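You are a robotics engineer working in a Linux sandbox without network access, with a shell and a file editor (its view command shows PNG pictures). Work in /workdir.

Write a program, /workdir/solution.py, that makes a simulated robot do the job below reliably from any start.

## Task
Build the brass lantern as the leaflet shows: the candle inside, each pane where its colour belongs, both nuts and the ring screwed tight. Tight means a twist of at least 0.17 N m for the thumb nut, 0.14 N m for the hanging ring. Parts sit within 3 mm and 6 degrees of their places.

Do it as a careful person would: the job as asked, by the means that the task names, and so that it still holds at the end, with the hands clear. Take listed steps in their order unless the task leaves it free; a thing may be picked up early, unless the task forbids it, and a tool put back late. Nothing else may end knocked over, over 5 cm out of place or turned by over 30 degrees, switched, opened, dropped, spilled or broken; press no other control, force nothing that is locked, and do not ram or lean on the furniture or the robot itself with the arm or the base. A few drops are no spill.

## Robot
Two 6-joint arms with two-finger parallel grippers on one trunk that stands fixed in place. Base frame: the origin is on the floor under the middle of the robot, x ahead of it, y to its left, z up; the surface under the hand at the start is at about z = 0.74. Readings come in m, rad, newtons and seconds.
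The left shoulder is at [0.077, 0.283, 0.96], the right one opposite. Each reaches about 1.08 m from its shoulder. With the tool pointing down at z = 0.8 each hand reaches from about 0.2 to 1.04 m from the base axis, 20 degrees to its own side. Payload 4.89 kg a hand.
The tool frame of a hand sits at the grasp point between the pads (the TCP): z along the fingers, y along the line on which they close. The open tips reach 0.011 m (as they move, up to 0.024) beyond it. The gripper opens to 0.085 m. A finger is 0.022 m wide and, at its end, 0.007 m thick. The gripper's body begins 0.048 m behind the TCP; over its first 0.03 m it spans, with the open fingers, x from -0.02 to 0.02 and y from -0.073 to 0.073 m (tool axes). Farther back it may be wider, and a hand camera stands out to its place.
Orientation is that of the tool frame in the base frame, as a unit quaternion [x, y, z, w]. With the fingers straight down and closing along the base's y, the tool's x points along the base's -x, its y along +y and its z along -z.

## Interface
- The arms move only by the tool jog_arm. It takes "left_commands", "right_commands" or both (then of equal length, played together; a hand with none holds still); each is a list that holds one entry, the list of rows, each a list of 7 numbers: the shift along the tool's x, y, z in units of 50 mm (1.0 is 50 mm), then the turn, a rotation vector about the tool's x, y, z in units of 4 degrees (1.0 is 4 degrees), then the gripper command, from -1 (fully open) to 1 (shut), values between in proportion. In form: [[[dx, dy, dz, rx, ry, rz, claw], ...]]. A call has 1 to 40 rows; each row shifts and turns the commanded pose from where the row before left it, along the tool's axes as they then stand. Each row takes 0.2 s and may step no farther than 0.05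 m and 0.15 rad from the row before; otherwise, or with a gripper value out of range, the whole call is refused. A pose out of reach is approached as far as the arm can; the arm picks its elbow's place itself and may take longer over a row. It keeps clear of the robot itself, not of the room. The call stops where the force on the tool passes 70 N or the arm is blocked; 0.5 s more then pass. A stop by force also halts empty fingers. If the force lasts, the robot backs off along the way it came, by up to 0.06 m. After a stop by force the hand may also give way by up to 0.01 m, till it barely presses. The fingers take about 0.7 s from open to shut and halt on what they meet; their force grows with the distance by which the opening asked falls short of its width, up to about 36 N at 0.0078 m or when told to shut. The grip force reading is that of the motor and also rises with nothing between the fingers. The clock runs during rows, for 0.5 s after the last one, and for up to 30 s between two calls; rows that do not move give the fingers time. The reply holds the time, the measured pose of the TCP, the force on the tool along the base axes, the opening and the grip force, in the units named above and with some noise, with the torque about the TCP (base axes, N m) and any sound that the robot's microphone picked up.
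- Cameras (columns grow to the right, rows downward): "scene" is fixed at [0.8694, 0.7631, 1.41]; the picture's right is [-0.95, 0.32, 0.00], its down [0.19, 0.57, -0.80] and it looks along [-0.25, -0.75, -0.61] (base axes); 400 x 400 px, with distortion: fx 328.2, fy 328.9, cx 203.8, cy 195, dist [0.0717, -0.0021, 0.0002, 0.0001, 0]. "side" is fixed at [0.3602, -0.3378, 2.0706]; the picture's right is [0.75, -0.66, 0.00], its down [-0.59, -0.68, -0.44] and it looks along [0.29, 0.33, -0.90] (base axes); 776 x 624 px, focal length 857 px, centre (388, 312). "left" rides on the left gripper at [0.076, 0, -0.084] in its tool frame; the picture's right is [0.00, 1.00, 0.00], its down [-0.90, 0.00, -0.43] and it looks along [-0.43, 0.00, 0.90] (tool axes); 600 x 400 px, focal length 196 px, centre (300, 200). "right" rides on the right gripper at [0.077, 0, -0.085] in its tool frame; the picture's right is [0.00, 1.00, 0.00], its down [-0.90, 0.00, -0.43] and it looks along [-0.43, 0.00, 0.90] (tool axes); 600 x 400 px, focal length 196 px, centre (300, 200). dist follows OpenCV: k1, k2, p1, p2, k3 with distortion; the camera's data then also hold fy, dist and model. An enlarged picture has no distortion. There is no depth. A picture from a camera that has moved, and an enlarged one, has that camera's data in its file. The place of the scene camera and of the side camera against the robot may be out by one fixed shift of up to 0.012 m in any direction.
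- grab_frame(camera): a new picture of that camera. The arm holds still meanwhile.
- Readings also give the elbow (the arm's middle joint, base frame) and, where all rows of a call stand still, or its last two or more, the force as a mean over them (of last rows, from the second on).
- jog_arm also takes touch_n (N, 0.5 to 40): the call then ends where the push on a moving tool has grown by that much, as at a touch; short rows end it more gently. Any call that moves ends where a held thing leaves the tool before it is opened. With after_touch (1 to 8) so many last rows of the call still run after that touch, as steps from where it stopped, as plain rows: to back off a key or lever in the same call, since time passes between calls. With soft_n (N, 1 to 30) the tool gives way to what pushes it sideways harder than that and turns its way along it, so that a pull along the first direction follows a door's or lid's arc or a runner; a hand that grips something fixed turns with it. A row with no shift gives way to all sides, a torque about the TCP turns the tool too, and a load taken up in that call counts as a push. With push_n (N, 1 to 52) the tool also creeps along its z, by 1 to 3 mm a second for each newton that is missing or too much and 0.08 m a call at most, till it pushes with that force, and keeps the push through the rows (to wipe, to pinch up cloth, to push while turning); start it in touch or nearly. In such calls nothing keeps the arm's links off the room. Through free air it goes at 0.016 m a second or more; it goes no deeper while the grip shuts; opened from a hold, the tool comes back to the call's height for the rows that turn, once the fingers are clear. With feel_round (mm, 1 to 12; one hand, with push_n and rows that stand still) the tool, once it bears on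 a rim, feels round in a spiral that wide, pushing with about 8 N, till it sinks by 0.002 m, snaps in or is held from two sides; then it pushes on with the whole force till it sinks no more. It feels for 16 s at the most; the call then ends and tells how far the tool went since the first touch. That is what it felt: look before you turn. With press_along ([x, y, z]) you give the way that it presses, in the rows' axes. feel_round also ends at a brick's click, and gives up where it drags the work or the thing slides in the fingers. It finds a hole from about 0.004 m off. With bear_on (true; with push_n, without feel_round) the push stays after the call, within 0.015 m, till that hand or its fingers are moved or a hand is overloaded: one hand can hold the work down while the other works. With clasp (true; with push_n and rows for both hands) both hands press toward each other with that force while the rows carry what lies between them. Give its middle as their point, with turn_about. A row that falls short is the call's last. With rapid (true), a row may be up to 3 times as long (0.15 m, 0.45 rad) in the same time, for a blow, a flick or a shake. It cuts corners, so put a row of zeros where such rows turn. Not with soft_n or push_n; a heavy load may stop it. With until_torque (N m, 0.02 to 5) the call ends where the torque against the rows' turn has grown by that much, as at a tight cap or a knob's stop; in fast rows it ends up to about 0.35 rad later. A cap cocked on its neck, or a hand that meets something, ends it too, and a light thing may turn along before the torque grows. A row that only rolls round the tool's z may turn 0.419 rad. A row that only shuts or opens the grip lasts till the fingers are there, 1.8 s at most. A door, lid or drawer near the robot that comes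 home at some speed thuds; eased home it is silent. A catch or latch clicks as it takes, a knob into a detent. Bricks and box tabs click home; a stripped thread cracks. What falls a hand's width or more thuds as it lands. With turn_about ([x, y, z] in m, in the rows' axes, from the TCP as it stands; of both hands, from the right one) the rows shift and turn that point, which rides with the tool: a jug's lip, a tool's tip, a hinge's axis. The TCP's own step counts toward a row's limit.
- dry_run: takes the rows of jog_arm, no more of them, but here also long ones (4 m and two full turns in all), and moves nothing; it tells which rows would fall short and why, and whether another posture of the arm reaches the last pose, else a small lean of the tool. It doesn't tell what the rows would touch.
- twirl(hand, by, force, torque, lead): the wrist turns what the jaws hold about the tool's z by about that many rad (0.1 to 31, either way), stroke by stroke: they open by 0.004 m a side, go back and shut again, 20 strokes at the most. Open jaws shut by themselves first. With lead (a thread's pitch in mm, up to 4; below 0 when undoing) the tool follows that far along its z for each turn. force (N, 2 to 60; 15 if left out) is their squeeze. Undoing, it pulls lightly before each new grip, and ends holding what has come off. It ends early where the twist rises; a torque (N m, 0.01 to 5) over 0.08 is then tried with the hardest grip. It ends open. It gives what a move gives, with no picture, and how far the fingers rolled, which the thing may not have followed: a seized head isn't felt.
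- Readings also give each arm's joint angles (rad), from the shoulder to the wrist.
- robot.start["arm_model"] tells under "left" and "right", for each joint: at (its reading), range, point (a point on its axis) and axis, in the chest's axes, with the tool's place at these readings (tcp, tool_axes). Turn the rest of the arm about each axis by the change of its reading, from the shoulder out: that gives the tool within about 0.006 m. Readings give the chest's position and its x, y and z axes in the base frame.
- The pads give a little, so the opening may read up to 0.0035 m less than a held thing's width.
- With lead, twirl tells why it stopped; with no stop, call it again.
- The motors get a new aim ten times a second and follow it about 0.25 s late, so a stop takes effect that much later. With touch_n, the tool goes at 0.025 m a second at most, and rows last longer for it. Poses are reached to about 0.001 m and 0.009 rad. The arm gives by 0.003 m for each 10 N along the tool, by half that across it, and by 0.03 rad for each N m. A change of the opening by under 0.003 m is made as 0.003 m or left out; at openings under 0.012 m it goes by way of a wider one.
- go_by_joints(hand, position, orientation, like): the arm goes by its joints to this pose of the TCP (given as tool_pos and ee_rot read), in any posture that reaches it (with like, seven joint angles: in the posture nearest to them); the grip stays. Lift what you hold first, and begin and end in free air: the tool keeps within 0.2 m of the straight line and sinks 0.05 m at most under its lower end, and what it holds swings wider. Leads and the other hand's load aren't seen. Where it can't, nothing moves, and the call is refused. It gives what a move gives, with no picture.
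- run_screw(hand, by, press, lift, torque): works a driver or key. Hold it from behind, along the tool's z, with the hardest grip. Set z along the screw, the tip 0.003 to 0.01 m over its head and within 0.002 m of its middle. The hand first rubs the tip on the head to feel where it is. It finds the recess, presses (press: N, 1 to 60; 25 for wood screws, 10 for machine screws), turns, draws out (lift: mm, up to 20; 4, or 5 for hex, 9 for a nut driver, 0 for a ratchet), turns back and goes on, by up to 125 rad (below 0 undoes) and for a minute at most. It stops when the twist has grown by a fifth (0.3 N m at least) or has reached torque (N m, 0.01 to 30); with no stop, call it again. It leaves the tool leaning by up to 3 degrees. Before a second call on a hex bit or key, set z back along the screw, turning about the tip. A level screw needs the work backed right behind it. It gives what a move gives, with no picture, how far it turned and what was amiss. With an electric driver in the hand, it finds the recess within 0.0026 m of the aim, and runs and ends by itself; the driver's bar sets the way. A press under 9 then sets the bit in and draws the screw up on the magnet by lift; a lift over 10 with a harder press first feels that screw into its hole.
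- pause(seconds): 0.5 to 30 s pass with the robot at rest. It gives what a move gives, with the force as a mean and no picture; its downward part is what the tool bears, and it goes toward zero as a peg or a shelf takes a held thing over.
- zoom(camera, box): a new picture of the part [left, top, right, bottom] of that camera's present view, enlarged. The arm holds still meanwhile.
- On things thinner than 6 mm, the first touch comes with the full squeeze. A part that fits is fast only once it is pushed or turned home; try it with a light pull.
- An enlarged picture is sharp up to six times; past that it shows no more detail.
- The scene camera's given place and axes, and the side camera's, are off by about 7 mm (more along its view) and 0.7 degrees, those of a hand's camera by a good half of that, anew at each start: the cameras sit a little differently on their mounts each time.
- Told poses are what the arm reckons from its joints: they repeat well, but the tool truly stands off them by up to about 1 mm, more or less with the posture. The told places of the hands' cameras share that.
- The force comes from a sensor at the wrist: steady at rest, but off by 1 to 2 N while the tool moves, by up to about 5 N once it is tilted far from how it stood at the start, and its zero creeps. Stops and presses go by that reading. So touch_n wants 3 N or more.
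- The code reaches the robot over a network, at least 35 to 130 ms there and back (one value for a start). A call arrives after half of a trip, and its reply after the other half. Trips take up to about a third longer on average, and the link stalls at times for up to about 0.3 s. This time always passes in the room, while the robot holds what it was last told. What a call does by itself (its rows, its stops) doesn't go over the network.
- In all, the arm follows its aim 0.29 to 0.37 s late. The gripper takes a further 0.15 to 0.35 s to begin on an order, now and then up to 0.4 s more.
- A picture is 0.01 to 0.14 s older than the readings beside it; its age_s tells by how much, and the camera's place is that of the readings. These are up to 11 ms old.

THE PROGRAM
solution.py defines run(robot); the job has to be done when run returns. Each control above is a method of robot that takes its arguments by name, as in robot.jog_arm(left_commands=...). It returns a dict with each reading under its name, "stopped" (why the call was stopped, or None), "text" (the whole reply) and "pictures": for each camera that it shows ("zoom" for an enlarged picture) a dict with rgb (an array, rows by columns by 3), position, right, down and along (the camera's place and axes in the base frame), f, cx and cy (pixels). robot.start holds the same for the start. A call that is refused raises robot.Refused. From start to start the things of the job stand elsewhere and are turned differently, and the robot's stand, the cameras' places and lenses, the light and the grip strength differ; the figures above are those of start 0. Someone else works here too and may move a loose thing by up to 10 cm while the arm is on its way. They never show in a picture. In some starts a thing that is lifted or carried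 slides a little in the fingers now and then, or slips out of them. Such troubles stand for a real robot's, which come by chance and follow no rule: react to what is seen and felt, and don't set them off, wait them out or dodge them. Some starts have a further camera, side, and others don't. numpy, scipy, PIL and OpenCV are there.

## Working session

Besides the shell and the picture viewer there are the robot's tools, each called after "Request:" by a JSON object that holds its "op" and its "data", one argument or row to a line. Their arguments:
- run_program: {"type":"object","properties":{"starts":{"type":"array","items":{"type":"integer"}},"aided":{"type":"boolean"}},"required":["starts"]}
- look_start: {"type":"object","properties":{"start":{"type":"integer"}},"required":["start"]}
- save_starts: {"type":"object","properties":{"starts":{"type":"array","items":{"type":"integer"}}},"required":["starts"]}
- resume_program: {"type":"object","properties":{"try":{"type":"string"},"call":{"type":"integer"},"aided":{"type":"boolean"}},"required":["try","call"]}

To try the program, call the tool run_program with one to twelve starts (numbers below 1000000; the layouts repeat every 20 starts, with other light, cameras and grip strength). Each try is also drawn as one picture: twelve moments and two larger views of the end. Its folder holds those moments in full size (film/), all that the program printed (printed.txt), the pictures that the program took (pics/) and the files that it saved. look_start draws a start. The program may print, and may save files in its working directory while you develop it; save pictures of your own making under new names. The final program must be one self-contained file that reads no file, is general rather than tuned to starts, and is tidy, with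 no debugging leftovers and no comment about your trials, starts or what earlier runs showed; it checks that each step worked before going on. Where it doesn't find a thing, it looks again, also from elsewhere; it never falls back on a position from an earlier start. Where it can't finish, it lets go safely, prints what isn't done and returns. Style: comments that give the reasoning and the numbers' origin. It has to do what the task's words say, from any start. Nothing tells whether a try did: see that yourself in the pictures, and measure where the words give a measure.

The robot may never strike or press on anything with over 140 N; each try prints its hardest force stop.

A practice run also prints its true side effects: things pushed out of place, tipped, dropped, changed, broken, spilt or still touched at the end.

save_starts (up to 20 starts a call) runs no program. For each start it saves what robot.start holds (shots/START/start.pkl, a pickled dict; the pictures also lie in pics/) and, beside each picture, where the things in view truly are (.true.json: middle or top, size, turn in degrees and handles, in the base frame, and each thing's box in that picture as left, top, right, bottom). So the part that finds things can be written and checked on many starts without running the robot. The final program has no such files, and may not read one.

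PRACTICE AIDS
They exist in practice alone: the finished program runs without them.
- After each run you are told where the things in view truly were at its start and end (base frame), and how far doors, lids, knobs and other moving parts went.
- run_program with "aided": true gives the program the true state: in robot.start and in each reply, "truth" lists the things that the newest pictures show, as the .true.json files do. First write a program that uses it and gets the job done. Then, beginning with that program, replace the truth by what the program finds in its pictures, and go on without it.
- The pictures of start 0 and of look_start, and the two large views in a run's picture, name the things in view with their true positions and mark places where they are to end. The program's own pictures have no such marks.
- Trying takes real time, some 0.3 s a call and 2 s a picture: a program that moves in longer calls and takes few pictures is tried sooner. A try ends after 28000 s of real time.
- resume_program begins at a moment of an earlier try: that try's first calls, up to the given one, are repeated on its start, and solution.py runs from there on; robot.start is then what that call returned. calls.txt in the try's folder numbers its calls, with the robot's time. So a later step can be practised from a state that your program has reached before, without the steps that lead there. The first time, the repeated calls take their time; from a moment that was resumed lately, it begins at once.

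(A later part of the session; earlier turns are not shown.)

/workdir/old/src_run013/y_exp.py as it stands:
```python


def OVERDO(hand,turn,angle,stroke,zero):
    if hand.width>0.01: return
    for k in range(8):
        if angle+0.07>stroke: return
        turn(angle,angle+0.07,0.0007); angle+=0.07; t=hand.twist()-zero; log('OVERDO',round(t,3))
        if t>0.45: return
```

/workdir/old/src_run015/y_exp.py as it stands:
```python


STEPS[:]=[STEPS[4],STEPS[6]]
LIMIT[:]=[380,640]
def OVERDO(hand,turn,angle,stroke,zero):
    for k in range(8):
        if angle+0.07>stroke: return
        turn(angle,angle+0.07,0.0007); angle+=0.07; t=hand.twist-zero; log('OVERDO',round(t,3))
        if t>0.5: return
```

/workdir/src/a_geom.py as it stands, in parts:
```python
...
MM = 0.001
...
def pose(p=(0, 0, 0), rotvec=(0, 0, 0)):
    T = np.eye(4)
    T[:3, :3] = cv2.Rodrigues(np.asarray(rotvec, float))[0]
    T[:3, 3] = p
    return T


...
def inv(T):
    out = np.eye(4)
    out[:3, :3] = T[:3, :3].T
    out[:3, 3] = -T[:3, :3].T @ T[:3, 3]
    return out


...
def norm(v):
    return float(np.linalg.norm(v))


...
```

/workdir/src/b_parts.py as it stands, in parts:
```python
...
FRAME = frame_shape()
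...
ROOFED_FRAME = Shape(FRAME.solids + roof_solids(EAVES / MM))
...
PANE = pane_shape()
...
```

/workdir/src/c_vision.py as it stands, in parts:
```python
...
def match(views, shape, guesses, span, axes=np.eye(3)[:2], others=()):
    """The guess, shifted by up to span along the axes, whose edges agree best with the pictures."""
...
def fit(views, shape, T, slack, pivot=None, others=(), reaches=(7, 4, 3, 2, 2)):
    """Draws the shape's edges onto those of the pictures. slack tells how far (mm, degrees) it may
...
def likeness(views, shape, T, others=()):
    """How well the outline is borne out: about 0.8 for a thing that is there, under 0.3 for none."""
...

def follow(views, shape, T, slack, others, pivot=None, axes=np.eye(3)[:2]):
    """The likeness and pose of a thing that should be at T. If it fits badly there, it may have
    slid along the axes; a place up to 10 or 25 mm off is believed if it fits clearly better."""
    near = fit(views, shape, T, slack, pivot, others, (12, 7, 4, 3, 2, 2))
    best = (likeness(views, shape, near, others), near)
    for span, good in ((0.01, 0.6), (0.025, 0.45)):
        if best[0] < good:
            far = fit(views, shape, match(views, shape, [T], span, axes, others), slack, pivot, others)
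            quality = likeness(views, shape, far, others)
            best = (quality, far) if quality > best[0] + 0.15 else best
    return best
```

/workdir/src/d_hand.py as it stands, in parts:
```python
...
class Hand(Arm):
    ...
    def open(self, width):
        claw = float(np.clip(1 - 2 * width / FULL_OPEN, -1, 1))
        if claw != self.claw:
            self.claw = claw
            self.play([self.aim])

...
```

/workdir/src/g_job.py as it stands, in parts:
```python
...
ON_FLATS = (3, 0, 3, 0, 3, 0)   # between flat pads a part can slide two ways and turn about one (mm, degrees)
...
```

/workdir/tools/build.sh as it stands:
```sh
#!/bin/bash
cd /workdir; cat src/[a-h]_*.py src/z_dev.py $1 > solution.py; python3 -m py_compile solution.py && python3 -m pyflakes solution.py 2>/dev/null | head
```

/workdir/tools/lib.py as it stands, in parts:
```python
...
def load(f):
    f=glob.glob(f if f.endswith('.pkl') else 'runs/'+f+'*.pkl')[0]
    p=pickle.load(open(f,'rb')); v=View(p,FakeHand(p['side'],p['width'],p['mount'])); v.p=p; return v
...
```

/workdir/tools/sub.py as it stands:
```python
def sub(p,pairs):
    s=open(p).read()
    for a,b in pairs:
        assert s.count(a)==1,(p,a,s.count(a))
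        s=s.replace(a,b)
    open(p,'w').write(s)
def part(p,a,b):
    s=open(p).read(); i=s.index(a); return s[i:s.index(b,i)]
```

View /tmp/a.png

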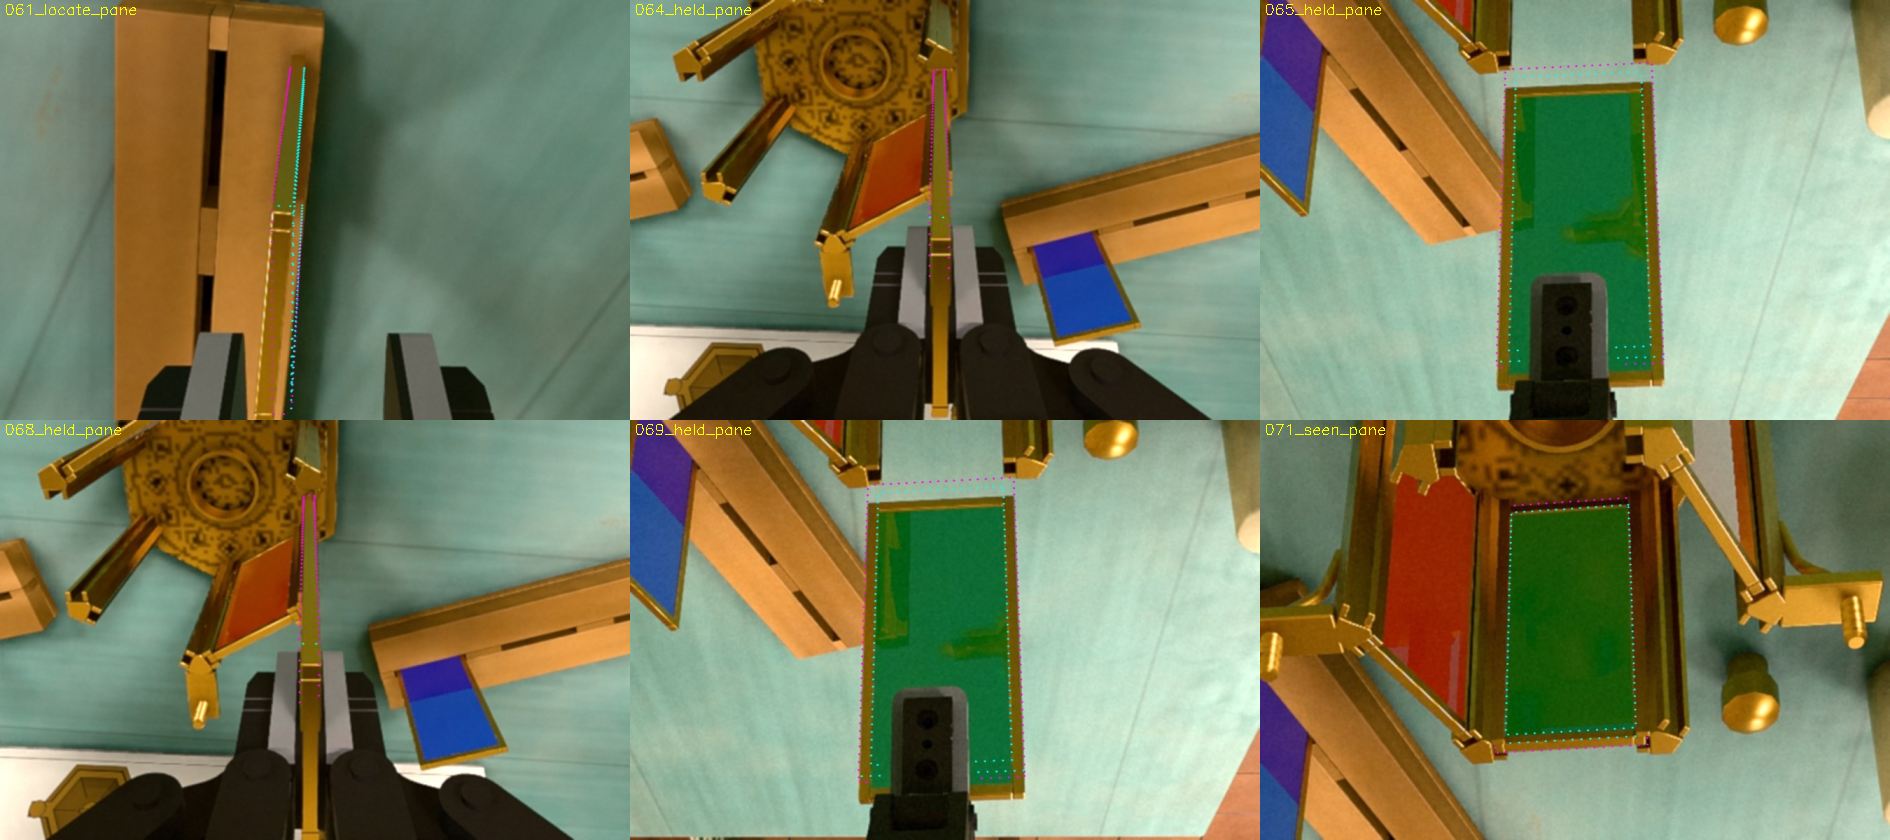

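```bash
cd /workdir && python3 - <<'E'
exec(open('tools/sub.py').read())
sub('src/c_vision.py',[(open('src/c_vision.py').read().split("def follow(")[1],'''views, shape, T, slack, others, pivot=None, axes=np.eye(3)[:2]):
    """The likeness and pose of a thing that should be at T. It may have slid along the axes: a place
    up to 10 or 25 mm off is believed if a quarter less of the outline is missing there."""
    near = fit(views, shape, T, slack, pivot, others, (12, 7, 4, 3, 2, 2))
    best = (likeness(views, shape, near, others), near)
    for span in (0.01, 0.025):
        if best[0] < 0.8:
            far = fit(views, shape, match(views, shape, [near], span, axes, others), slack, pivot, others)
            quality = likeness(views, shape, far, others)
            best = (quality, far) if 1 - quality < 0.75 * (1 - best[0]) else best
    return best
''')])
E
cat > /tmp/h.py <<'E'
exec(open('/workdir/tools/lib.py').read())
import sys
K=dict(roof=roof,pane=pane,candle=candle,nut=nut,ring=ring)
rng=np.random.default_rng(1)
for run in sys.argv[1:]:
    for f in sorted(glob.glob(f'/workdir/runs/{run}/*_held_*.pkl')):
        n=int(os.path.basename(f)[:3]); kind=K[f.split('_')[-1][:-4]]
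        if kind is roof: continue
        side=load(f); own=load(f'{run}/{n-3:03d}'); sf=load(f'{run}/{n-2:03d}')
        L=own.p['poses'][0]; side.tool=L@inv(sf.p['poses'][0])@side.tool; M=side.p['poses'][0]
        hiding=[(ROOFED_FRAME if kind.thread else FRAME,L),(own.gripper,own.tool)]; row=[]
        for d in (0,-3,-6,-9,-16,5):
            T=M@pose((rng.normal()*MM,0,-d*MM),(0,rng.normal()*0.02*(d!=0),0)); t0=time.time()
            q,E=follow([own,side],kind.shape,T,ON_FLATS,hiding,own.tool,own.tool[:3,::2].T)
            e=(inv(M)@E)[:3,3]*1000
            row.append(f"{q:.2f}/{e[0]:4.1f}/{e[2]:4.1f}{'*' if norm(e)>1.5 else ' '}")
        print(run[-3:],n,kind.name[:4],*row,round(time.time()-t0,1),flush=True)
E
(python3 /tmp/h.py 015_start108 017_start41 > /tmp/h1.txt &  python3 /tmp/h.py 015_start103 017_start46 > /tmp/h2.txt; wait); cat /tmp/h1.txt /tmp/h2.txt
```

```text
108 13 cand 0.93/ 0.0/ 0.1  0.92/ 0.1/ 0.1  0.89/-0.1/ 0.5  0.82/-0.8/ 4.0* 0.85/-0.1/ 1.8* 0.92/-0.1/ 0.0  0.1
108 20 pane 0.77/-0.0/ 0.0  0.75/-0.0/ 2.8* 0.75/-0.0/ 4.1* 0.77/-0.0/ 0.0  0.74/-0.0/ 4.1* 0.76/-2.0/ 0.3* 0.2
108 24 pane 0.83/ 0.0/ 0.0  0.80/ 0.0/ 2.8* 0.79/ 0.0/ 4.1* 0.79/ 0.0/ 4.1* 0.79/ 0.0/ 4.1* 0.82/-0.0/ 0.0  0.1
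108 31 pane 0.83/ 0.0/ 0.0  0.83/-0.0/ 0.0  0.78/ 0.1/ 4.0* 0.83/ 0.0/ 0.0  0.78/ 0.0/ 4.0* 0.83/ 0.0/ 0.0  0.2
108 38 pane 0.84/-0.0/ 0.0  0.83/-0.0/ 4.4* 0.84/-0.1/ 4.4* 0.83/-0.0/ 4.4* 0.84/-0.1/ 4.4* 0.84/-0.0/ 0.0  0.2
108 42 pane 0.88/-0.0/-0.0  0.84/-0.0/ 4.3* 0.84/-0.0/ 4.3* 0.84/-0.1/ 4.4* 0.84/-0.1/ 4.3* 0.88/-0.0/-0.0  0.1
108 49 pane 0.86/-0.0/ 0.0  0.82/-0.0/ 2.6* 0.82/ 0.0/ 3.6* 0.86/-0.0/ 0.0  0.83/-0.0/ 3.6* 0.86/ 0.0/ 0.0  0.5
108 56 pane 0.81/ 0.1/ 0.6  0.81/ 0.2/ 4.2* 0.80/ 0.2/ 4.3* 0.80/ 0.1/ 4.3* 0.81/ 0.2/ 4.3* 0.82/ 0.1/ 0.2  0.1
108 63 pane 0.76/ 0.0/ 2.8* 0.75/ 0.0/ 2.8* 0.75/ 0.0/ 4.1* 0.75/ 0.0/ 4.2* 0.75/ 0.1/ 4.1* 0.79/ 0.0/ 0.0  0.2
108 80 nut 0.67/ 0.0/-0.1  0.66/-0.0/ 0.1  0.69/ 0.0/-0.1  0.68/ 0.0/-0.0  0.36/-3.1/16.1* 0.68/ 0.0/-0.0  0.2
108 84 nut 0.65/ 0.0/-0.0  0.66/-0.0/ 0.1  0.64/ 0.0/-0.0  0.63/ 0.0/-0.1  0.33/-2.7/16.5* 0.63/ 0.0/-0.0  0.2
108 95 nut 0.54/ 0.0/-0.0  0.57/-0.1/ 0.1  0.62/-0.6/ 1.1  0.55/ 0.0/ 0.0  0.36/-3.4/16.0* 0.54/-0.0/-0.0  0.2
108 99 nut 0.56/-0.0/ 0.0  0.57/-0.1/ 0.2  0.54/-1.6/ 3.4* 0.55/-0.0/ 0.0  0.40/-3.1/16.7* 0.57/-0.1/ 0.1  0.2
108 114 ring 0.72/ 0.0/ 0.0  0.73/-0.0/ 0.0  0.72/ 0.0/ 0.0  0.73/ 0.0/ 0.0  0.59/ 0.5/ 9.2* 0.73/-0.0/ 0.0  0.5
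t41 22 pane 0.84/-0.0/ 0.0  0.81/-0.0/ 4.3* 0.81/-0.0/ 4.3* 0.82/-0.0/ 4.3* 0.81/-0.0/ 4.3* 0.84/-0.0/-0.0  0.2
t41 26 pane 0.84/-0.0/-0.0  0.82/-0.2/ 4.3* 0.82/-0.0/ 4.4* 0.82/-0.0/ 4.4* 0.82/-0.0/ 4.4* 0.85/-0.0/-0.1  0.1
t41 45 pane 0.77/-0.0/-0.0  0.77/ 0.0/ 0.1  0.74/-0.1/ 4.1* 0.74/-0.0/ 4.2* 0.74/-0.1/ 4.1* 0.78/-0.0/-0.1  0.3
t41 49 pane 0.76/ 0.0/-0.0  0.76/-0.1/ 0.0  0.73/ 0.0/ 4.3* 0.73/ 0.0/ 4.3* 0.73/-0.0/ 4.3* 0.76/ 0.0/-0.1  0.2
t41 65 pane 0.90/-0.0/ 7.8* 0.90/-0.0/ 7.8* 0.90/-0.0/ 7.8* 0.90/-0.0/ 7.8* 0.84/-0.0/11.9* 0.90/-0.0/ 7.8* 0.3
t41 69 pane 0.88/-0.0/ 7.6* 0.88/-0.1/ 7.5* 0.87/-0.0/ 7.5* 0.87/-0.1/ 7.6* 0.88/-0.1/ 7.6* 0.88/-0.0/ 7.5* 0.3
t41 76 pane 0.82/ 0.0/ 0.0  0.82/ 0.0/ 0.0  0.80/-0.0/ 4.1* 0.81/-0.0/ 4.1* 0.81/-0.0/ 4.1* 0.83/ 0.0/ 0.0  0.1
t41 80 pane 0.86/ 0.0/-0.0  0.87/ 0.0/ 0.0  0.82/-0.0/ 4.1* 0.82/-0.0/ 4.1* 0.71/-0.0/17.6* 0.87/-0.0/ 0.0  0.1
t41 96 pane 0.83/-0.0/ 0.0  0.80/-0.0/ 4.4* 0.79/-0.0/ 4.4* 0.79/-0.0/ 4.4* 0.79/-0.0/ 4.4* 0.83/ 0.0/-0.0  0.1
t41 100 pane 0.83/-0.0/-0.0  0.81/-0.0/ 4.4* 0.82/-0.0/ 4.4* 0.82/-0.0/ 4.4* 0.82/-0.0/ 4.4* 0.84/ 0.0/-0.1  0.1
t41 107 pane 0.85/ 0.0/ 0.0  0.81/ 0.0/ 4.0* 0.81/-0.0/ 4.0* 0.81/ 0.0/ 4.0* 0.81/ 0.0/ 4.0* 0.84/-0.0/ 0.0  0.1
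103 13 cand 0.89/ 0.0/ 0.1  0.87/ 0.1/ 0.1  0.89/ 0.0/ 0.1  0.88/-0.1/-0.0  0.73/-0.0/ 3.5* 0.88/ 0.0/ 0.1  0.2
103 20 pane 0.81/-0.0/ 0.0  0.81/ 0.0/ 4.0* 0.82/ 0.0/ 4.0* 0.82/ 0.0/ 4.0* 0.82/ 0.0/ 4.0* 0.81/-0.0/ 0.0  0.2
103 27 pane 0.85/-0.0/ 0.0  0.81/ 0.0/ 2.6* 0.80/ 0.0/ 3.5* 0.85/ 0.0/ 0.0  0.80/ 0.0/ 2.6* 0.85/-0.0/ 0.0  0.2
103 31 pane 0.85/ 0.0/-0.0  0.81/-0.4/ 2.7* 0.81/-0.3/ 3.6* 0.85/ 0.0/ 0.0  0.81/-0.4/ 2.7* 0.85/ 0.0/-0.0  0.3
103 38 pane 0.79/-0.0/ 0.0  0.78/ 0.0/ 2.9* 0.77/ 0.0/ 4.1* 0.78/ 0.0/ 4.1* 0.71/ 0.0/16.1* 0.79/ 0.0/-0.0  0.2
103 42 pane 0.82/-0.0/ 0.0  0.78/ 0.2/ 2.9* 0.78/ 0.1/ 4.1* 0.79/ 0.0/ 4.1* 0.79/ 0.1/ 4.1* 0.82/-0.0/-0.0  0.1
103 49 pane 0.84/-0.0/ 0.0  0.80/-0.0/ 2.5* 0.80/ 0.1/ 2.5* 0.80/ 0.0/ 4.0* 0.79/-0.0/ 3.9* 0.84/ 0.0/-0.1  0.1
103 53 pane 0.86/-0.0/ 0.0  0.83/ 0.0/ 2.6* 0.83/ 0.0/ 2.6* 0.80/ 0.0/ 4.0* 0.83/ 0.0/ 2.6* 0.86/ 0.0/-0.1  0.1
103 60 pane 0.79/-0.0/ 0.0  0.79/-0.0/ 3.9* 0.78/-0.1/ 3.9* 0.78/-0.1/ 3.9* 0.79/-0.1/ 3.9* 0.78/ 0.0/-0.0  0.2
103 67 pane 0.84/ 0.0/ 0.0  0.82/-0.0/ 3.6* 0.82/-0.0/ 3.6* 0.84/ 0.0/ 0.0  0.82/-0.0/ 2.9* 0.84/ 0.0/ 0.0  0.2
103 71 pane 0.84/-0.0/-0.0  0.82/ 0.0/ 4.0* 0.82/ 0.0/ 4.0* 0.84/-0.0/ 0.0  0.82/ 0.0/ 3.5* 0.84/ 0.0/ 0.0  0.2
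103 85 nut 0.61/-0.1/-0.0  0.63/ 0.0/ 0.0  0.64/-0.0/ 0.0  0.62/ 0.0/ 0.0  0.40/-9.7/23.6* 0.63/-0.0/ 0.0  0.3
103 89 nut 0.62/ 0.0/ 0.0  0.62/-0.1/-0.0  0.65/ 0.1/-0.0  0.61/ 0.0/ 0.1  0.15/-0.2/13.5* 0.62/-0.3/-0.0  0.3
103 100 nut 0.70/-0.6/ 0.1  0.58/-1.0/ 0.8  0.54/-0.1/-0.4  0.68/-0.2/ 0.1  0.14/ 3.1/13.9* 0.46/-0.0/-0.3  0.2
103 104 nut 0.70/-0.2/ 0.1  0.65/-0.0/ 0.0  0.65/ 0.0/ 0.1  0.68/-0.6/ 0.2  0.70/-0.1/ 0.2  0.41/-0.5/-0.8  0.3
103 108 nut 0.66/ 0.0/-0.1  0.68/-0.4/ 0.1  0.56/ 0.0/-0.2  0.72/-0.1/ 0.1  0.51/-10.3/27.8* 0.68/-0.1/ 0.0  0.3
103 122 ring 0.74/-0.0/ 0.0  0.75/ 0.0/ 0.0  0.74/-0.0/ 0.0  0.74/-0.0/ 0.0  0.73/-0.1/-0.0  0.74/ 0.0/-0.0  0.4
t46 25 cand 0.86/-0.0/ 0.0  0.86/-0.1/ 0.1  0.86/-0.1/ 0.1  0.86/-0.1/ 0.1  0.86/-0.1/ 0.1  0.86/-0.0/ 0.0  0.1
t46 29 cand 0.89/ 0.0/-0.0  0.88/ 0.0/ 0.0  0.83/-0.3/ 1.2  0.88/-0.0/-0.0  0.86/-0.1/ 0.7  0.89/ 0.0/-0.1  0.1
t46 67 nut 0.52/ 0.1/-0.1  0.59/-0.1/ 0.1  0.51/ 0.1/-0.2  0.25/ 0.2/11.2* 0.20/-2.2/15.5* 0.51/ 0.1/-0.1  0.2
t46 71 nut 0.62/-0.0/ 0.1  0.59/ 0.1/-0.1  0.63/-0.0/ 0.0  0.33/-5.0/ 9.2* 0.23/-1.8/15.5* 0.62/-0.0/ 0.1  0.3
```

```bash
cd /workdir && python3 - <<'E'
exec(open('tools/sub.py').read())
sub('src/c_vision.py',[(open('src/c_vision.py').read().split("def follow(")[1],'''views, shape, T, slack, others, pivot=None, axes=np.eye(3)[:2]):
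    """The likeness and pose of a thing that should be at T. It may have slid along the axes: a place
    up to 10 or 25 mm off is believed if clearly less of the outline is missing there. A pane also
    fits nearly as well 4 mm off, by the other edge of its border."""
    T = fit(views, shape, T, slack, pivot, others, (12, 7, 4, 3, 2, 2))
    quality = likeness(views, shape, T, others)
    searches = [(0.01, 0.7), (0.025, 0.7)] * bool(quality < 0.8) + [(0.005, 1.05)] * (shape is PANE)
    for span, missing in searches:
        far = fit(views, shape, match(views, shape, [T], span, axes, others), slack, pivot, others)
        if 1 - likeness(views, shape, far, others) < missing * (1 - quality):
            quality, T = likeness(views, shape, far, others), far
    return quality, T
''')])
E
(python3 /tmp/h.py 015_start108 017_start41 > /tmp/h1.txt &  python3 /tmp/h.py 015_start103 017_start46 > /tmp/h2.txt; wait); cat /tmp/h1.txt /tmp/h2.txt | grep '\*'
```

```text
108 13 cand 0.93/ 0.0/ 0.1  0.92/ 0.1/ 0.1  0.89/-0.1/ 0.5  0.82/-0.8/ 4.0* 0.93/-0.0/ 0.3  0.92/-0.1/ 0.0  0.1
108 20 pane 0.77/-0.0/ 0.0  0.77/-0.0/ 0.0  0.77/-0.0/ 0.0  0.75/-0.0/ 2.8* 0.77/-0.0/ 0.0  0.77/-0.0/ 0.0  0.4
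108 56 pane 0.80/ 0.1/ 2.6* 0.80/ 0.1/ 0.7  0.80/ 0.1/ 2.6* 0.80/ 0.1/ 2.6* 0.74/-0.3/16.7* 0.82/ 0.1/ 0.2  0.8
108 80 nut 0.67/ 0.0/-0.1  0.66/-0.0/ 0.1  0.69/ 0.0/-0.1  0.68/ 0.0/-0.0  0.36/-3.1/16.1* 0.68/ 0.0/-0.0  0.5
108 84 nut 0.65/ 0.0/-0.0  0.66/-0.0/ 0.1  0.64/ 0.0/-0.0  0.63/ 0.0/-0.1  0.33/-2.7/16.5* 0.63/ 0.0/-0.0  0.4
108 95 nut 0.54/ 0.0/-0.0  0.57/-0.1/ 0.1  0.62/-0.6/ 1.1  0.57/-0.0/ 0.1  0.36/-3.4/16.0* 0.54/-0.0/-0.0  0.4
108 99 nut 0.56/-0.0/ 0.0  0.57/-0.1/ 0.2  0.54/-1.6/ 3.4* 0.55/-0.0/ 0.0  0.40/-3.1/16.7* 0.57/-0.1/ 0.1  0.2
108 114 ring 0.72/ 0.0/ 0.0  0.73/-0.0/ 0.0  0.72/ 0.0/ 0.0  0.73/ 0.0/ 0.0  0.41/ 4.3/16.3* 0.73/-0.0/ 0.0  0.5
t41 49 pane 0.76/-0.0/-0.0  0.76/ 0.0/-0.0  0.76/-0.0/ 0.0  0.76/-0.0/ 0.0  0.65/-0.0/ 9.9* 0.76/-0.0/ 0.0  0.3
t41 65 pane 0.90/-0.0/ 7.8* 0.90/-0.0/ 7.8* 0.90/-0.0/ 7.8* 0.90/-0.0/ 7.8* 0.90/-0.0/ 7.8* 0.90/-0.0/ 7.8* 0.3
t41 69 pane 0.87/-0.0/ 7.6* 0.87/-0.1/ 7.6* 0.87/-0.0/ 7.6* 0.87/-0.1/ 7.6* 0.87/-0.0/ 7.6* 0.87/-0.0/ 7.6* 0.4
t41 80 pane 0.86/ 0.0/ 0.0  0.86/-0.0/ 0.0  0.86/ 0.0/ 0.0  0.86/ 0.0/ 0.0  0.72/-0.0/12.5* 0.86/ 0.0/ 0.0  0.4
103 38 pane 0.79/ 0.0/ 0.0  0.79/ 0.0/ 0.0  0.79/ 0.0/ 0.0  0.79/-0.0/ 0.0  0.74/ 0.1/13.5* 0.79/ 0.0/ 0.0  0.4
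103 71 pane 0.84/ 0.0/-0.0  0.84/-0.0/-0.0  0.84/-0.0/-0.0  0.84/ 0.0/-0.0  0.75/ 0.0/12.5* 0.84/ 0.0/-0.0  0.5
103 85 nut 0.61/-0.1/-0.0  0.63/ 0.0/ 0.0  0.64/-0.0/ 0.0  0.62/ 0.0/ 0.0  0.40/-9.7/23.6* 0.63/-0.0/ 0.0  0.5
103 89 nut 0.62/ 0.0/ 0.0  0.62/-0.1/-0.0  0.65/ 0.1/-0.0  0.61/ 0.0/ 0.1  0.15/-0.2/13.5* 0.62/-0.3/-0.0  0.2
103 100 nut 0.70/-0.6/ 0.1  0.58/-1.0/ 0.8  0.54/-0.1/-0.4  0.68/-0.2/ 0.1  0.14/ 3.1/13.9* 0.46/-0.0/-0.3  0.3
103 108 nut 0.66/ 0.0/-0.1  0.68/-0.4/ 0.1  0.56/ 0.0/-0.2  0.72/-0.1/ 0.1  0.51/-10.3/27.8* 0.68/-0.1/ 0.0  0.2
t46 67 nut 0.52/ 0.1/-0.1  0.59/-0.1/ 0.1  0.51/ 0.1/-0.2  0.25/ 0.2/11.2* 0.20/-2.2/15.5* 0.51/ 0.1/-0.1  0.2
t46 71 nut 0.62/-0.0/ 0.1  0.59/ 0.1/-0.1  0.63/-0.0/ 0.0  0.33/-5.0/ 9.2* 0.23/-1.8/15.5* 0.62/-0.0/ 0.1  0.2
```

```bash
cd /workdir && cp src/y_exp.py old/y_exp_drops.py && tools/build.sh
```

```text
(no output)
```

Request:
{"op": "run_program", "data": {
  "starts": [138,120,124,135,127,129,131,136]
}}

```text
start 138: the program ran to its end; ended at 1093 s after 525 calls; force stops 0; side effects: none; picture: runs/018_start138/film.png
truly, at the start (base frame, m): lantern frame middle [0.798, 0.045, 0.814], turned 178.0 degrees; green pane middle [0.829, 0.338, 0.802], turned -80.0 degrees; red pane middle [0.842, 0.265, 0.802], turned -80.0 degrees; blue pane middle [0.855, 0.191, 0.802], turned -80.0 degrees; red pane middle [0.824, -0.15, 0.802], turned -88.0 degrees; blue pane middle [0.828, -0.225, 0.802], turned -88.0 degrees; green pane middle [0.831, -0.3, 0.802], turned -88.0 degrees; pillar candle middle [0.722, 0.275, 0.776], turned -7.0 degrees; lantern roof middle [0.635, -0.216, 0.781], turned 41.0 degrees; thumb nut middle [0.695, 0.221, 0.755], turned 54.0 degrees; thumb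 nut middle [0.583, 0.432, 0.755], turned -8.0 degrees; hanging ring middle [0.642, -0.016, 0.748], turned 125.0 degrees; pane rack middle [0.842, 0.265, 0.753], turned -80.0 degrees; pane rack middle [0.828, -0.225, 0.753], turned -88.0 degrees
truly, at the end (base frame, m): lantern frame middle [0.8, 0.044, 0.814], turned 177.0 degrees; green pane middle [0.803, 0.094, 0.818], turned -3.0 degrees; red pane middle [0.845, 0.067, 0.818], turned -62.0 degrees; blue pane middle [0.757, 0.071, 0.818], turned 57.0 degrees; red pane middle [0.755, 0.021, 0.818], turned 117.0 degrees; blue pane middle [0.842, 0.016, 0.818], turned -123.0 degrees; green pane middle [0.797, -0.006, 0.818], turned -3.0 degrees; pillar candle middle [0.8, 0.044, 0.8], turned -10.0 degrees; lantern roof middle [0.8, 0.044, 0.915], turned -3.0 degrees; thumb nut middle [0.72, 0.048, 0.892], turned 14.0 degrees; thumb nut middle [0.88, 0.04, 0.892], turned -76.0 degrees; hanging ring middle [0.8, 0.044, 0.972], turned 121.0 degrees
The lantern is built.

start 120: the program ran to its end; ended at 1101 s after 509 calls; force stops 0; side effects: none; picture: runs/018_start120/film.png
truly, at the start (base frame, m): lantern frame middle [0.698, 0.14, 0.814], turned 59.0 degrees; green pane middle [0.871, 0.344, 0.802], turned -89.0 degrees; red pane middle [0.873, 0.269, 0.802], turned -89.0 degrees; blue pane middle [0.874, 0.194, 0.802], turned -89.0 degrees; red pane middle [0.859, -0.124, 0.802], turned -91.0 degrees; blue pane middle [0.858, -0.199, 0.802], turned -91.0 degrees; green pane middle [0.856, -0.274, 0.802], turned -91.0 degrees; pillar candle middle [0.751, 0.328, 0.776], turned 124.0 degrees; lantern roof middle [0.705, -0.167, 0.781], turned 165.0 degrees; thumb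 nut middle [0.602, 0.369, 0.755], turned -162.0 degrees; thumb nut middle [0.658, 0.33, 0.755], turned -31.0 degrees; hanging ring middle [0.898, 0.062, 0.748], turned -114.0 degrees; pane rack middle [0.873, 0.269, 0.753], turned -89.0 degrees; pane rack middle [0.858, -0.199, 0.753], turned -91.0 degrees
truly, at the end (base frame, m): lantern frame middle [0.698, 0.141, 0.814], turned 59.0 degrees; green pane middle [0.742, 0.115, 0.818], turned -121.0 degrees; red pane middle [0.699, 0.191, 0.818], turned -1.0 degrees; blue pane middle [0.742, 0.165, 0.818], turned -61.0 degrees; red pane middle [0.697, 0.091, 0.818], turned 179.0 degrees; blue pane middle [0.654, 0.117, 0.818], turned -61.0 degrees; green pane middle [0.655, 0.166, 0.818], turned -121.0 degrees; pillar candle middle [0.699, 0.141, 0.8], turned 123.0 degrees; lantern roof middle [0.698, 0.14, 0.915], turned -121.0 degrees; thumb nut middle [0.739, 0.209, 0.892], turned -157.0 degrees; thumb nut middle [0.657, 0.072, 0.892], turned -18.0 degrees; hanging ring middle [0.698, 0.14, 0.972], turned 179.0 degrees
The lantern is built.

start 124: the program ran to its end; ended at 1315 s after 620 calls; force stops 0; side effects: none; picture: runs/018_start124/film.png
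truly, at the start (base frame, m): lantern frame middle [0.819, 0.024, 0.814], turned -90.0 degrees; green pane middle [0.784, 0.413, 0.802], turned -69.0 degrees; red pane middle [0.81, 0.343, 0.802], turned -69.0 degrees; blue pane middle [0.836, 0.273, 0.802], turned -69.0 degrees; red pane middle [0.869, -0.166, 0.802], turned -104.0 degrees; blue pane middle [0.851, -0.239, 0.802], turned -104.0 degrees; green pane middle [0.832, -0.312, 0.802], turned -104.0 degrees; pillar candle middle [0.681, 0.07, 0.776], turned 149.0 degrees; lantern roof middle [0.68, -0.27, 0.781], turned -177.0 degrees; thumb nut middle [0.653, 0.145, 0.755], turned -22.0 degrees; thumb nut middle [0.926, 0.276, 0.755], turned 15.0 degrees; hanging ring middle [0.693, 0.002, 0.748], turned 68.0 degrees; pane rack middle [0.851, -0.239, 0.753], turned -104.0 degrees
truly, at the end (base frame, m): lantern frame middle [0.82, 0.025, 0.814], turned -95.0 degrees; green pane middle [0.771, 0.03, 0.818], turned -95.0 degrees; red pane middle [0.798, 0.071, 0.818], turned 26.0 degrees; blue pane middle [0.85, 0.067, 0.818], turned -35.0 degrees; red pane middle [0.842, -0.02, 0.818], turned -155.0 degrees; blue pane middle [0.792, -0.015, 0.818], turned 145.0 degrees; green pane middle [0.871, 0.022, 0.818], turned -95.0 degrees; pillar candle middle [0.82, 0.026, 0.8], turned 135.0 degrees; lantern roof middle [0.82, 0.025, 0.915], turned -95.0 degrees; thumb nut middle [0.814, -0.054, 0.892], turned 0.0 degrees; thumb nut middle [0.827, 0.105, 0.892], turned -89.0 degrees; hanging ring middle [0.82, 0.025, 0.972], turned 12.0 degrees
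The lantern is built.

start 135: the program crashed; ended at 1546 s after 1001 calls; force stops 0; side effects: lantern nut0 is still touched; picture: runs/018_start135/film.png
truly, at the start (base frame, m): lantern frame middle [0.593, 0.124, 0.814], turned -85.0 degrees; green pane middle [0.739, 0.393, 0.802], turned -94.0 degrees; red pane middle [0.734, 0.319, 0.802], turned -94.0 degrees; blue pane middle [0.728, 0.244, 0.802], turned -94.0 degrees; red pane middle [0.734, -0.075, 0.802], turned -78.0 degrees; blue pane middle [0.749, -0.149, 0.802], turned -78.0 degrees; green pane middle [0.765, -0.222, 0.802], turned -78.0 degrees; pillar candle middle [0.767, 0.069, 0.776], turned 164.0 degrees; lantern roof middle [0.561, -0.276, 0.781], turned 173.0 degrees; thumb nut middle [0.611, 0.305, 0.755], turned 51.0 degrees; thumb nut middle [0.595, 0.252, 0.755], turned 99.0 degrees; hanging ring middle [0.587, -0.041, 0.748], turned -43.0 degrees; pane rack middle [0.734, 0.319, 0.753], turned -94.0 degrees; pane rack middle [0.749, -0.149, 0.753], turned -78.0 degrees
truly, at the end (base frame, m): lantern frame middle [0.596, 0.124, 0.814], turned -85.0 degrees; green pane middle [0.646, 0.128, 0.818], turned 95.0 degrees; red pane middle [0.624, 0.083, 0.818], turned -145.0 degrees; blue pane middle [0.616, 0.169, 0.818], turned 155.0 degrees; red pane middle [0.567, 0.165, 0.818], turned 35.0 degrees; blue pane middle [0.575, 0.077, 0.818], turned -25.0 degrees; green pane middle [0.546, 0.119, 0.818], turned 95.0 degrees; pillar candle middle [0.596, 0.123, 0.8], turned 154.0 degrees; lantern roof middle [0.596, 0.123, 0.915], turned -85.0 degrees; thumb nut middle [0.602, 0.044, 0.892], turned -69.0 degrees; thumb nut middle [0.595, 0.252,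 0.755], turned 99.0 degrees; hanging ring middle [0.587, -0.041, 0.748], turned -43.0 degrees; pane rack middle [0.75, -0.149, 0.753], turned -78.0 degrees; pane rack middle [0.733, 0.319, 0.753], turned -94.0 degrees; leaflet middle [0.968, 0.111, 0.873], turned -98.0 degrees
Traceback (most recent call last):
  File "solution.py", line 1685, in run
    job.build()
    ~~~~~~~~~^^
  File "solution.py", line 1233, in build
    self.insist(self.screw)
    ~~~~~~~~~~~^^^^^^^^^^^^
  File "solution.py", line 1245, in insist
    return step(*args)
  File "solution.py", line 1612, in screw
    self.tighten(hand, G, self.lantern.pose @ start, stroke)
    ~~~~~~~~~~~~^^^^^^^^^^^^^^^^^^^^^^^^^^^^^^^^^^^^^^^^^^^^
  File "solution.py", line 1656, in tighten
    stopped = turn(before, angle, 0.0007)
  File "solution.py", line 1643, in turn
    return hand.play([raised(start @ flat(0, 0, 0, -c) @ G, -sink) for c in angles], **options)
           ~~~~~~~~~^^^^^^^^^^^^^^^^^^^^^^^^^^^^^^^^^^^^^^^^^^^^^^^^^^^^^^^^^^^^^^^^^^^^^^^^^^^
  File "solution.py", line 695, in play
    reply = self.note(self.robot.jog_arm(**{self.side + "_commands": [rows]}, **options))
                      ~~~~~~~~~~~~~~~~~~^^^^^^^^^^^^^^^^^^^^^^^^^^^^^^^^^^^^^^^^^^^^^^^^
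  File "solution.py", line 1735, in call
    if s.n>LIMIT[0] or (r.get('time') or 0)>LIMIT[1]: log('GUARD'); raise RuntimeError('guard')
                                                                    ^^^^^^^^^^^^^^^^^^^^^^^^^^^
RuntimeError: guard

start 127: the program ran to its end; ended at 1070 s after 476 calls; force stops 0; side effects: none; picture: runs/018_start127/film.png
truly, at the start (base frame, m): lantern frame middle [0.696, -0.002, 0.814], turned 2.0 degrees; green pane middle [0.736, 0.375, 0.802], turned -68.0 degrees; red pane middle [0.764, 0.305, 0.802], turned -68.0 degrees; blue pane middle [0.792, 0.235, 0.802], turned -68.0 degrees; red pane middle [0.779, -0.214, 0.802], turned -71.0 degrees; blue pane middle [0.803, -0.285, 0.802], turned -71.0 degrees; green pane middle [0.827, -0.356, 0.802], turned -71.0 degrees; pillar candle middle [0.542, -0.102, 0.776], turned -44.0 degrees; lantern roof middle [0.578, -0.343, 0.781], turned 77.0 degrees; thumb nut middle [0.782, 0.125, 0.755], turned -38.0 degrees; thumb nut middle [0.659, 0.242, 0.755], turned -59.0 degrees; hanging ring middle [0.691, -0.136, 0.748], turned -86.0 degrees; pane rack middle [0.764, 0.305, 0.753], turned -68.0 degrees; pane rack middle [0.803, -0.285, 0.753], turned -71.0 degrees
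truly, at the end (base frame, m): lantern frame middle [0.696, -0.002, 0.814], turned 2.0 degrees; green pane middle [0.695, 0.048, 0.818], turned 1.0 degrees; red pane middle [0.739, 0.024, 0.818], turned -58.0 degrees; blue pane middle [0.652, 0.023, 0.818], turned 62.0 degrees; red pane middle [0.654, -0.029, 0.818], turned -58.0 degrees; blue pane middle [0.74, -0.027, 0.818], turned 62.0 degrees; green pane middle [0.697, -0.052, 0.818], turned 1.0 degrees; pillar candle middle [0.697, -0.002, 0.8], turned -58.0 degrees; lantern roof middle [0.697, -0.002, 0.915], turned -179.0 degrees; thumb nut middle [0.616, -0.004, 0.892], turned -66.0 degrees; thumb nut middle [0.776, 0.0, 0.892], turned -91.0 degrees; hanging ring middle [0.697, -0.002, 0.972], turned -160.0 degrees
The lantern is built.

start 129: the program ran to its end; ended at 1020 s after 457 calls; force stops 0; side effects: none; picture: runs/018_start129/film.png
truly, at the start (base frame, m): lantern frame middle [0.626, 0.16, 0.814], turned -87.0 degrees; green pane middle [0.79, 0.502, 0.802], turned -85.0 degrees; red pane middle [0.797, 0.427, 0.802], turned -85.0 degrees; blue pane middle [0.804, 0.352, 0.802], turned -85.0 degrees; red pane middle [0.763, -0.081, 0.802], turned -95.0 degrees; blue pane middle [0.757, -0.155, 0.802], turned -95.0 degrees; green pane middle [0.751, -0.23, 0.802], turned -95.0 degrees; pillar candle middle [0.524, 0.315, 0.776], turned 77.0 degrees; lantern roof middle [0.608, -0.139, 0.781], turned 65.0 degrees; thumb nut middle [0.822, 0.246, 0.755], turned -174.0 degrees; thumb nut middle [0.778, 0.61, 0.755], turned 23.0 degrees; hanging ring middle [0.828, 0.148, 0.748], turned 133.0 degrees; pane rack middle [0.797, 0.427, 0.753], turned -85.0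 degrees; pane rack middle [0.757, -0.155, 0.753], turned -95.0 degrees
truly, at the end (base frame, m): lantern frame middle [0.626, 0.159, 0.814], turned -87.0 degrees; green pane middle [0.676, 0.162, 0.818], turned 93.0 degrees; red pane middle [0.654, 0.117, 0.818], turned -147.0 degrees; blue pane middle [0.649, 0.204, 0.818], turned -27.0 degrees; red pane middle [0.598, 0.201, 0.818], turned 33.0 degrees; blue pane middle [0.604, 0.114, 0.818], turned 153.0 degrees; green pane middle [0.577, 0.156, 0.818], turned -87.0 degrees; pillar candle middle [0.626, 0.159, 0.8], turned 50.0 degrees; lantern roof middle [0.626, 0.159, 0.915], turned 93.0 degrees; thumb nut middle [0.622, 0.239, 0.892], turned 96.0 degrees; thumb nut middle [0.631, 0.079, 0.892], turned -102.0 degrees; hanging ring middle [0.626, 0.159, 0.972], turned 34.0 degrees
The lantern is built.

start 131: the program ran to its end; ended at 1021 s after 470 calls; force stops 0; side effects: none; picture: runs/018_start131/film.png
truly, at the start (base frame, m): lantern frame middle [0.756, 0.108, 0.814], turned -130.0 degrees; green pane middle [0.894, 0.468, 0.802], turned -101.0 degrees; red pane middle [0.879, 0.395, 0.802], turned -101.0 degrees; blue pane middle [0.864, 0.321, 0.802], turned -101.0 degrees; red pane middle [0.901, -0.087, 0.802], turned -111.0 degrees; blue pane middle [0.874, -0.157, 0.802], turned -111.0 degrees; green pane middle [0.846, -0.227, 0.802], turned -111.0 degrees; pillar candle middle [0.591, 0.077, 0.776], turned 111.0 degrees; lantern roof middle [0.698, -0.165, 0.781], turned 76.0 degrees; thumb nut middle [0.906, 0.054, 0.755], turned -121.0 degrees; thumb nut middle [0.604, 0.231, 0.755], turned -22.0 degrees; hanging ring middle [0.704, 0.305, 0.748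], turned 153.0 degrees; pane rack middle [0.879, 0.395, 0.753], turned -101.0 degrees
truly, at the end (base frame, m): lantern frame middle [0.755, 0.107, 0.814], turned -130.0 degrees; green pane middle [0.794, 0.075, 0.818], turned -130.0 degrees; red pane middle [0.764, 0.157, 0.818], turned 170.0 degrees; blue pane middle [0.803, 0.124, 0.818], turned 110.0 degrees; red pane middle [0.747, 0.057, 0.818], turned 170.0 degrees; blue pane middle [0.708, 0.089, 0.818], turned -70.0 degrees; green pane middle [0.717, 0.14, 0.818], turned -130.0 degrees; pillar candle middle [0.755, 0.107, 0.8], turned 115.0 degrees; lantern roof middle [0.755, 0.107, 0.915], turned 50.0 degrees; thumb nut middle [0.704, 0.046, 0.892], turned -31.0 degrees; thumb nut middle [0.807, 0.168, 0.892], turned -6.0 degrees; hanging ring middle [0.755, 0.107, 0.972], turned -9.0 degrees
The lantern is built.

start 136: the program ran to its end; ended at 1074 s after 504 calls; force stops 0; side effects: none; picture: runs/018_start136/film.png
truly, at the start (base frame, m): lantern frame middle [0.777, 0.049, 0.814], turned -180.0 degrees; green pane middle [0.869, 0.32, 0.802], turned -95.0 degrees; red pane middle [0.862, 0.245, 0.802], turned -95.0 degrees; blue pane middle [0.855, 0.171, 0.802], turned -95.0 degrees; red pane middle [0.858, -0.212, 0.802], turned -106.0 degrees; blue pane middle [0.838, -0.284, 0.802], turned -106.0 degrees; green pane middle [0.817, -0.356, 0.802], turned -106.0 degrees; pillar candle middle [0.636, 0.142, 0.776], turned 12.0 degrees; lantern roof middle [0.667, -0.368, 0.781], turned -97.0 degrees; thumb nut middle [0.714, -0.108, 0.755], turned 88.0 degrees; thumb nut middle [0.621, 0.2, 0.755], turned -120.0 degrees; hanging ring middle [0.867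, -0.117, 0.748], turned -144.0 degrees; pane rack middle [0.838, -0.284, 0.753], turned -106.0 degrees
truly, at the end (base frame, m): lantern frame middle [0.778, 0.048, 0.814], turned -180.0 degrees; green pane middle [0.778, 0.098, 0.818], turned 180.0 degrees; red pane middle [0.821, 0.074, 0.818], turned 120.0 degrees; blue pane middle [0.821, 0.023, 0.818], turned 60.0 degrees; red pane middle [0.735, 0.024, 0.818], turned 120.0 degrees; blue pane middle [0.734, 0.073, 0.818], turned -120.0 degrees; green pane middle [0.777, -0.002, 0.818], turned 180.0 degrees; pillar candle middle [0.778, 0.048, 0.8], turned 27.0 degrees; lantern roof middle [0.778, 0.048, 0.915], turned 0.0 degrees; thumb nut middle [0.698, 0.048, 0.892], turned 74.0 degrees; thumb nut middle [0.858, 0.048, 0.892], turned -152.0 degrees; hanging ring middle [0.778, 0.048, 0.972], turned 120.0 degrees
The lantern is built.
```

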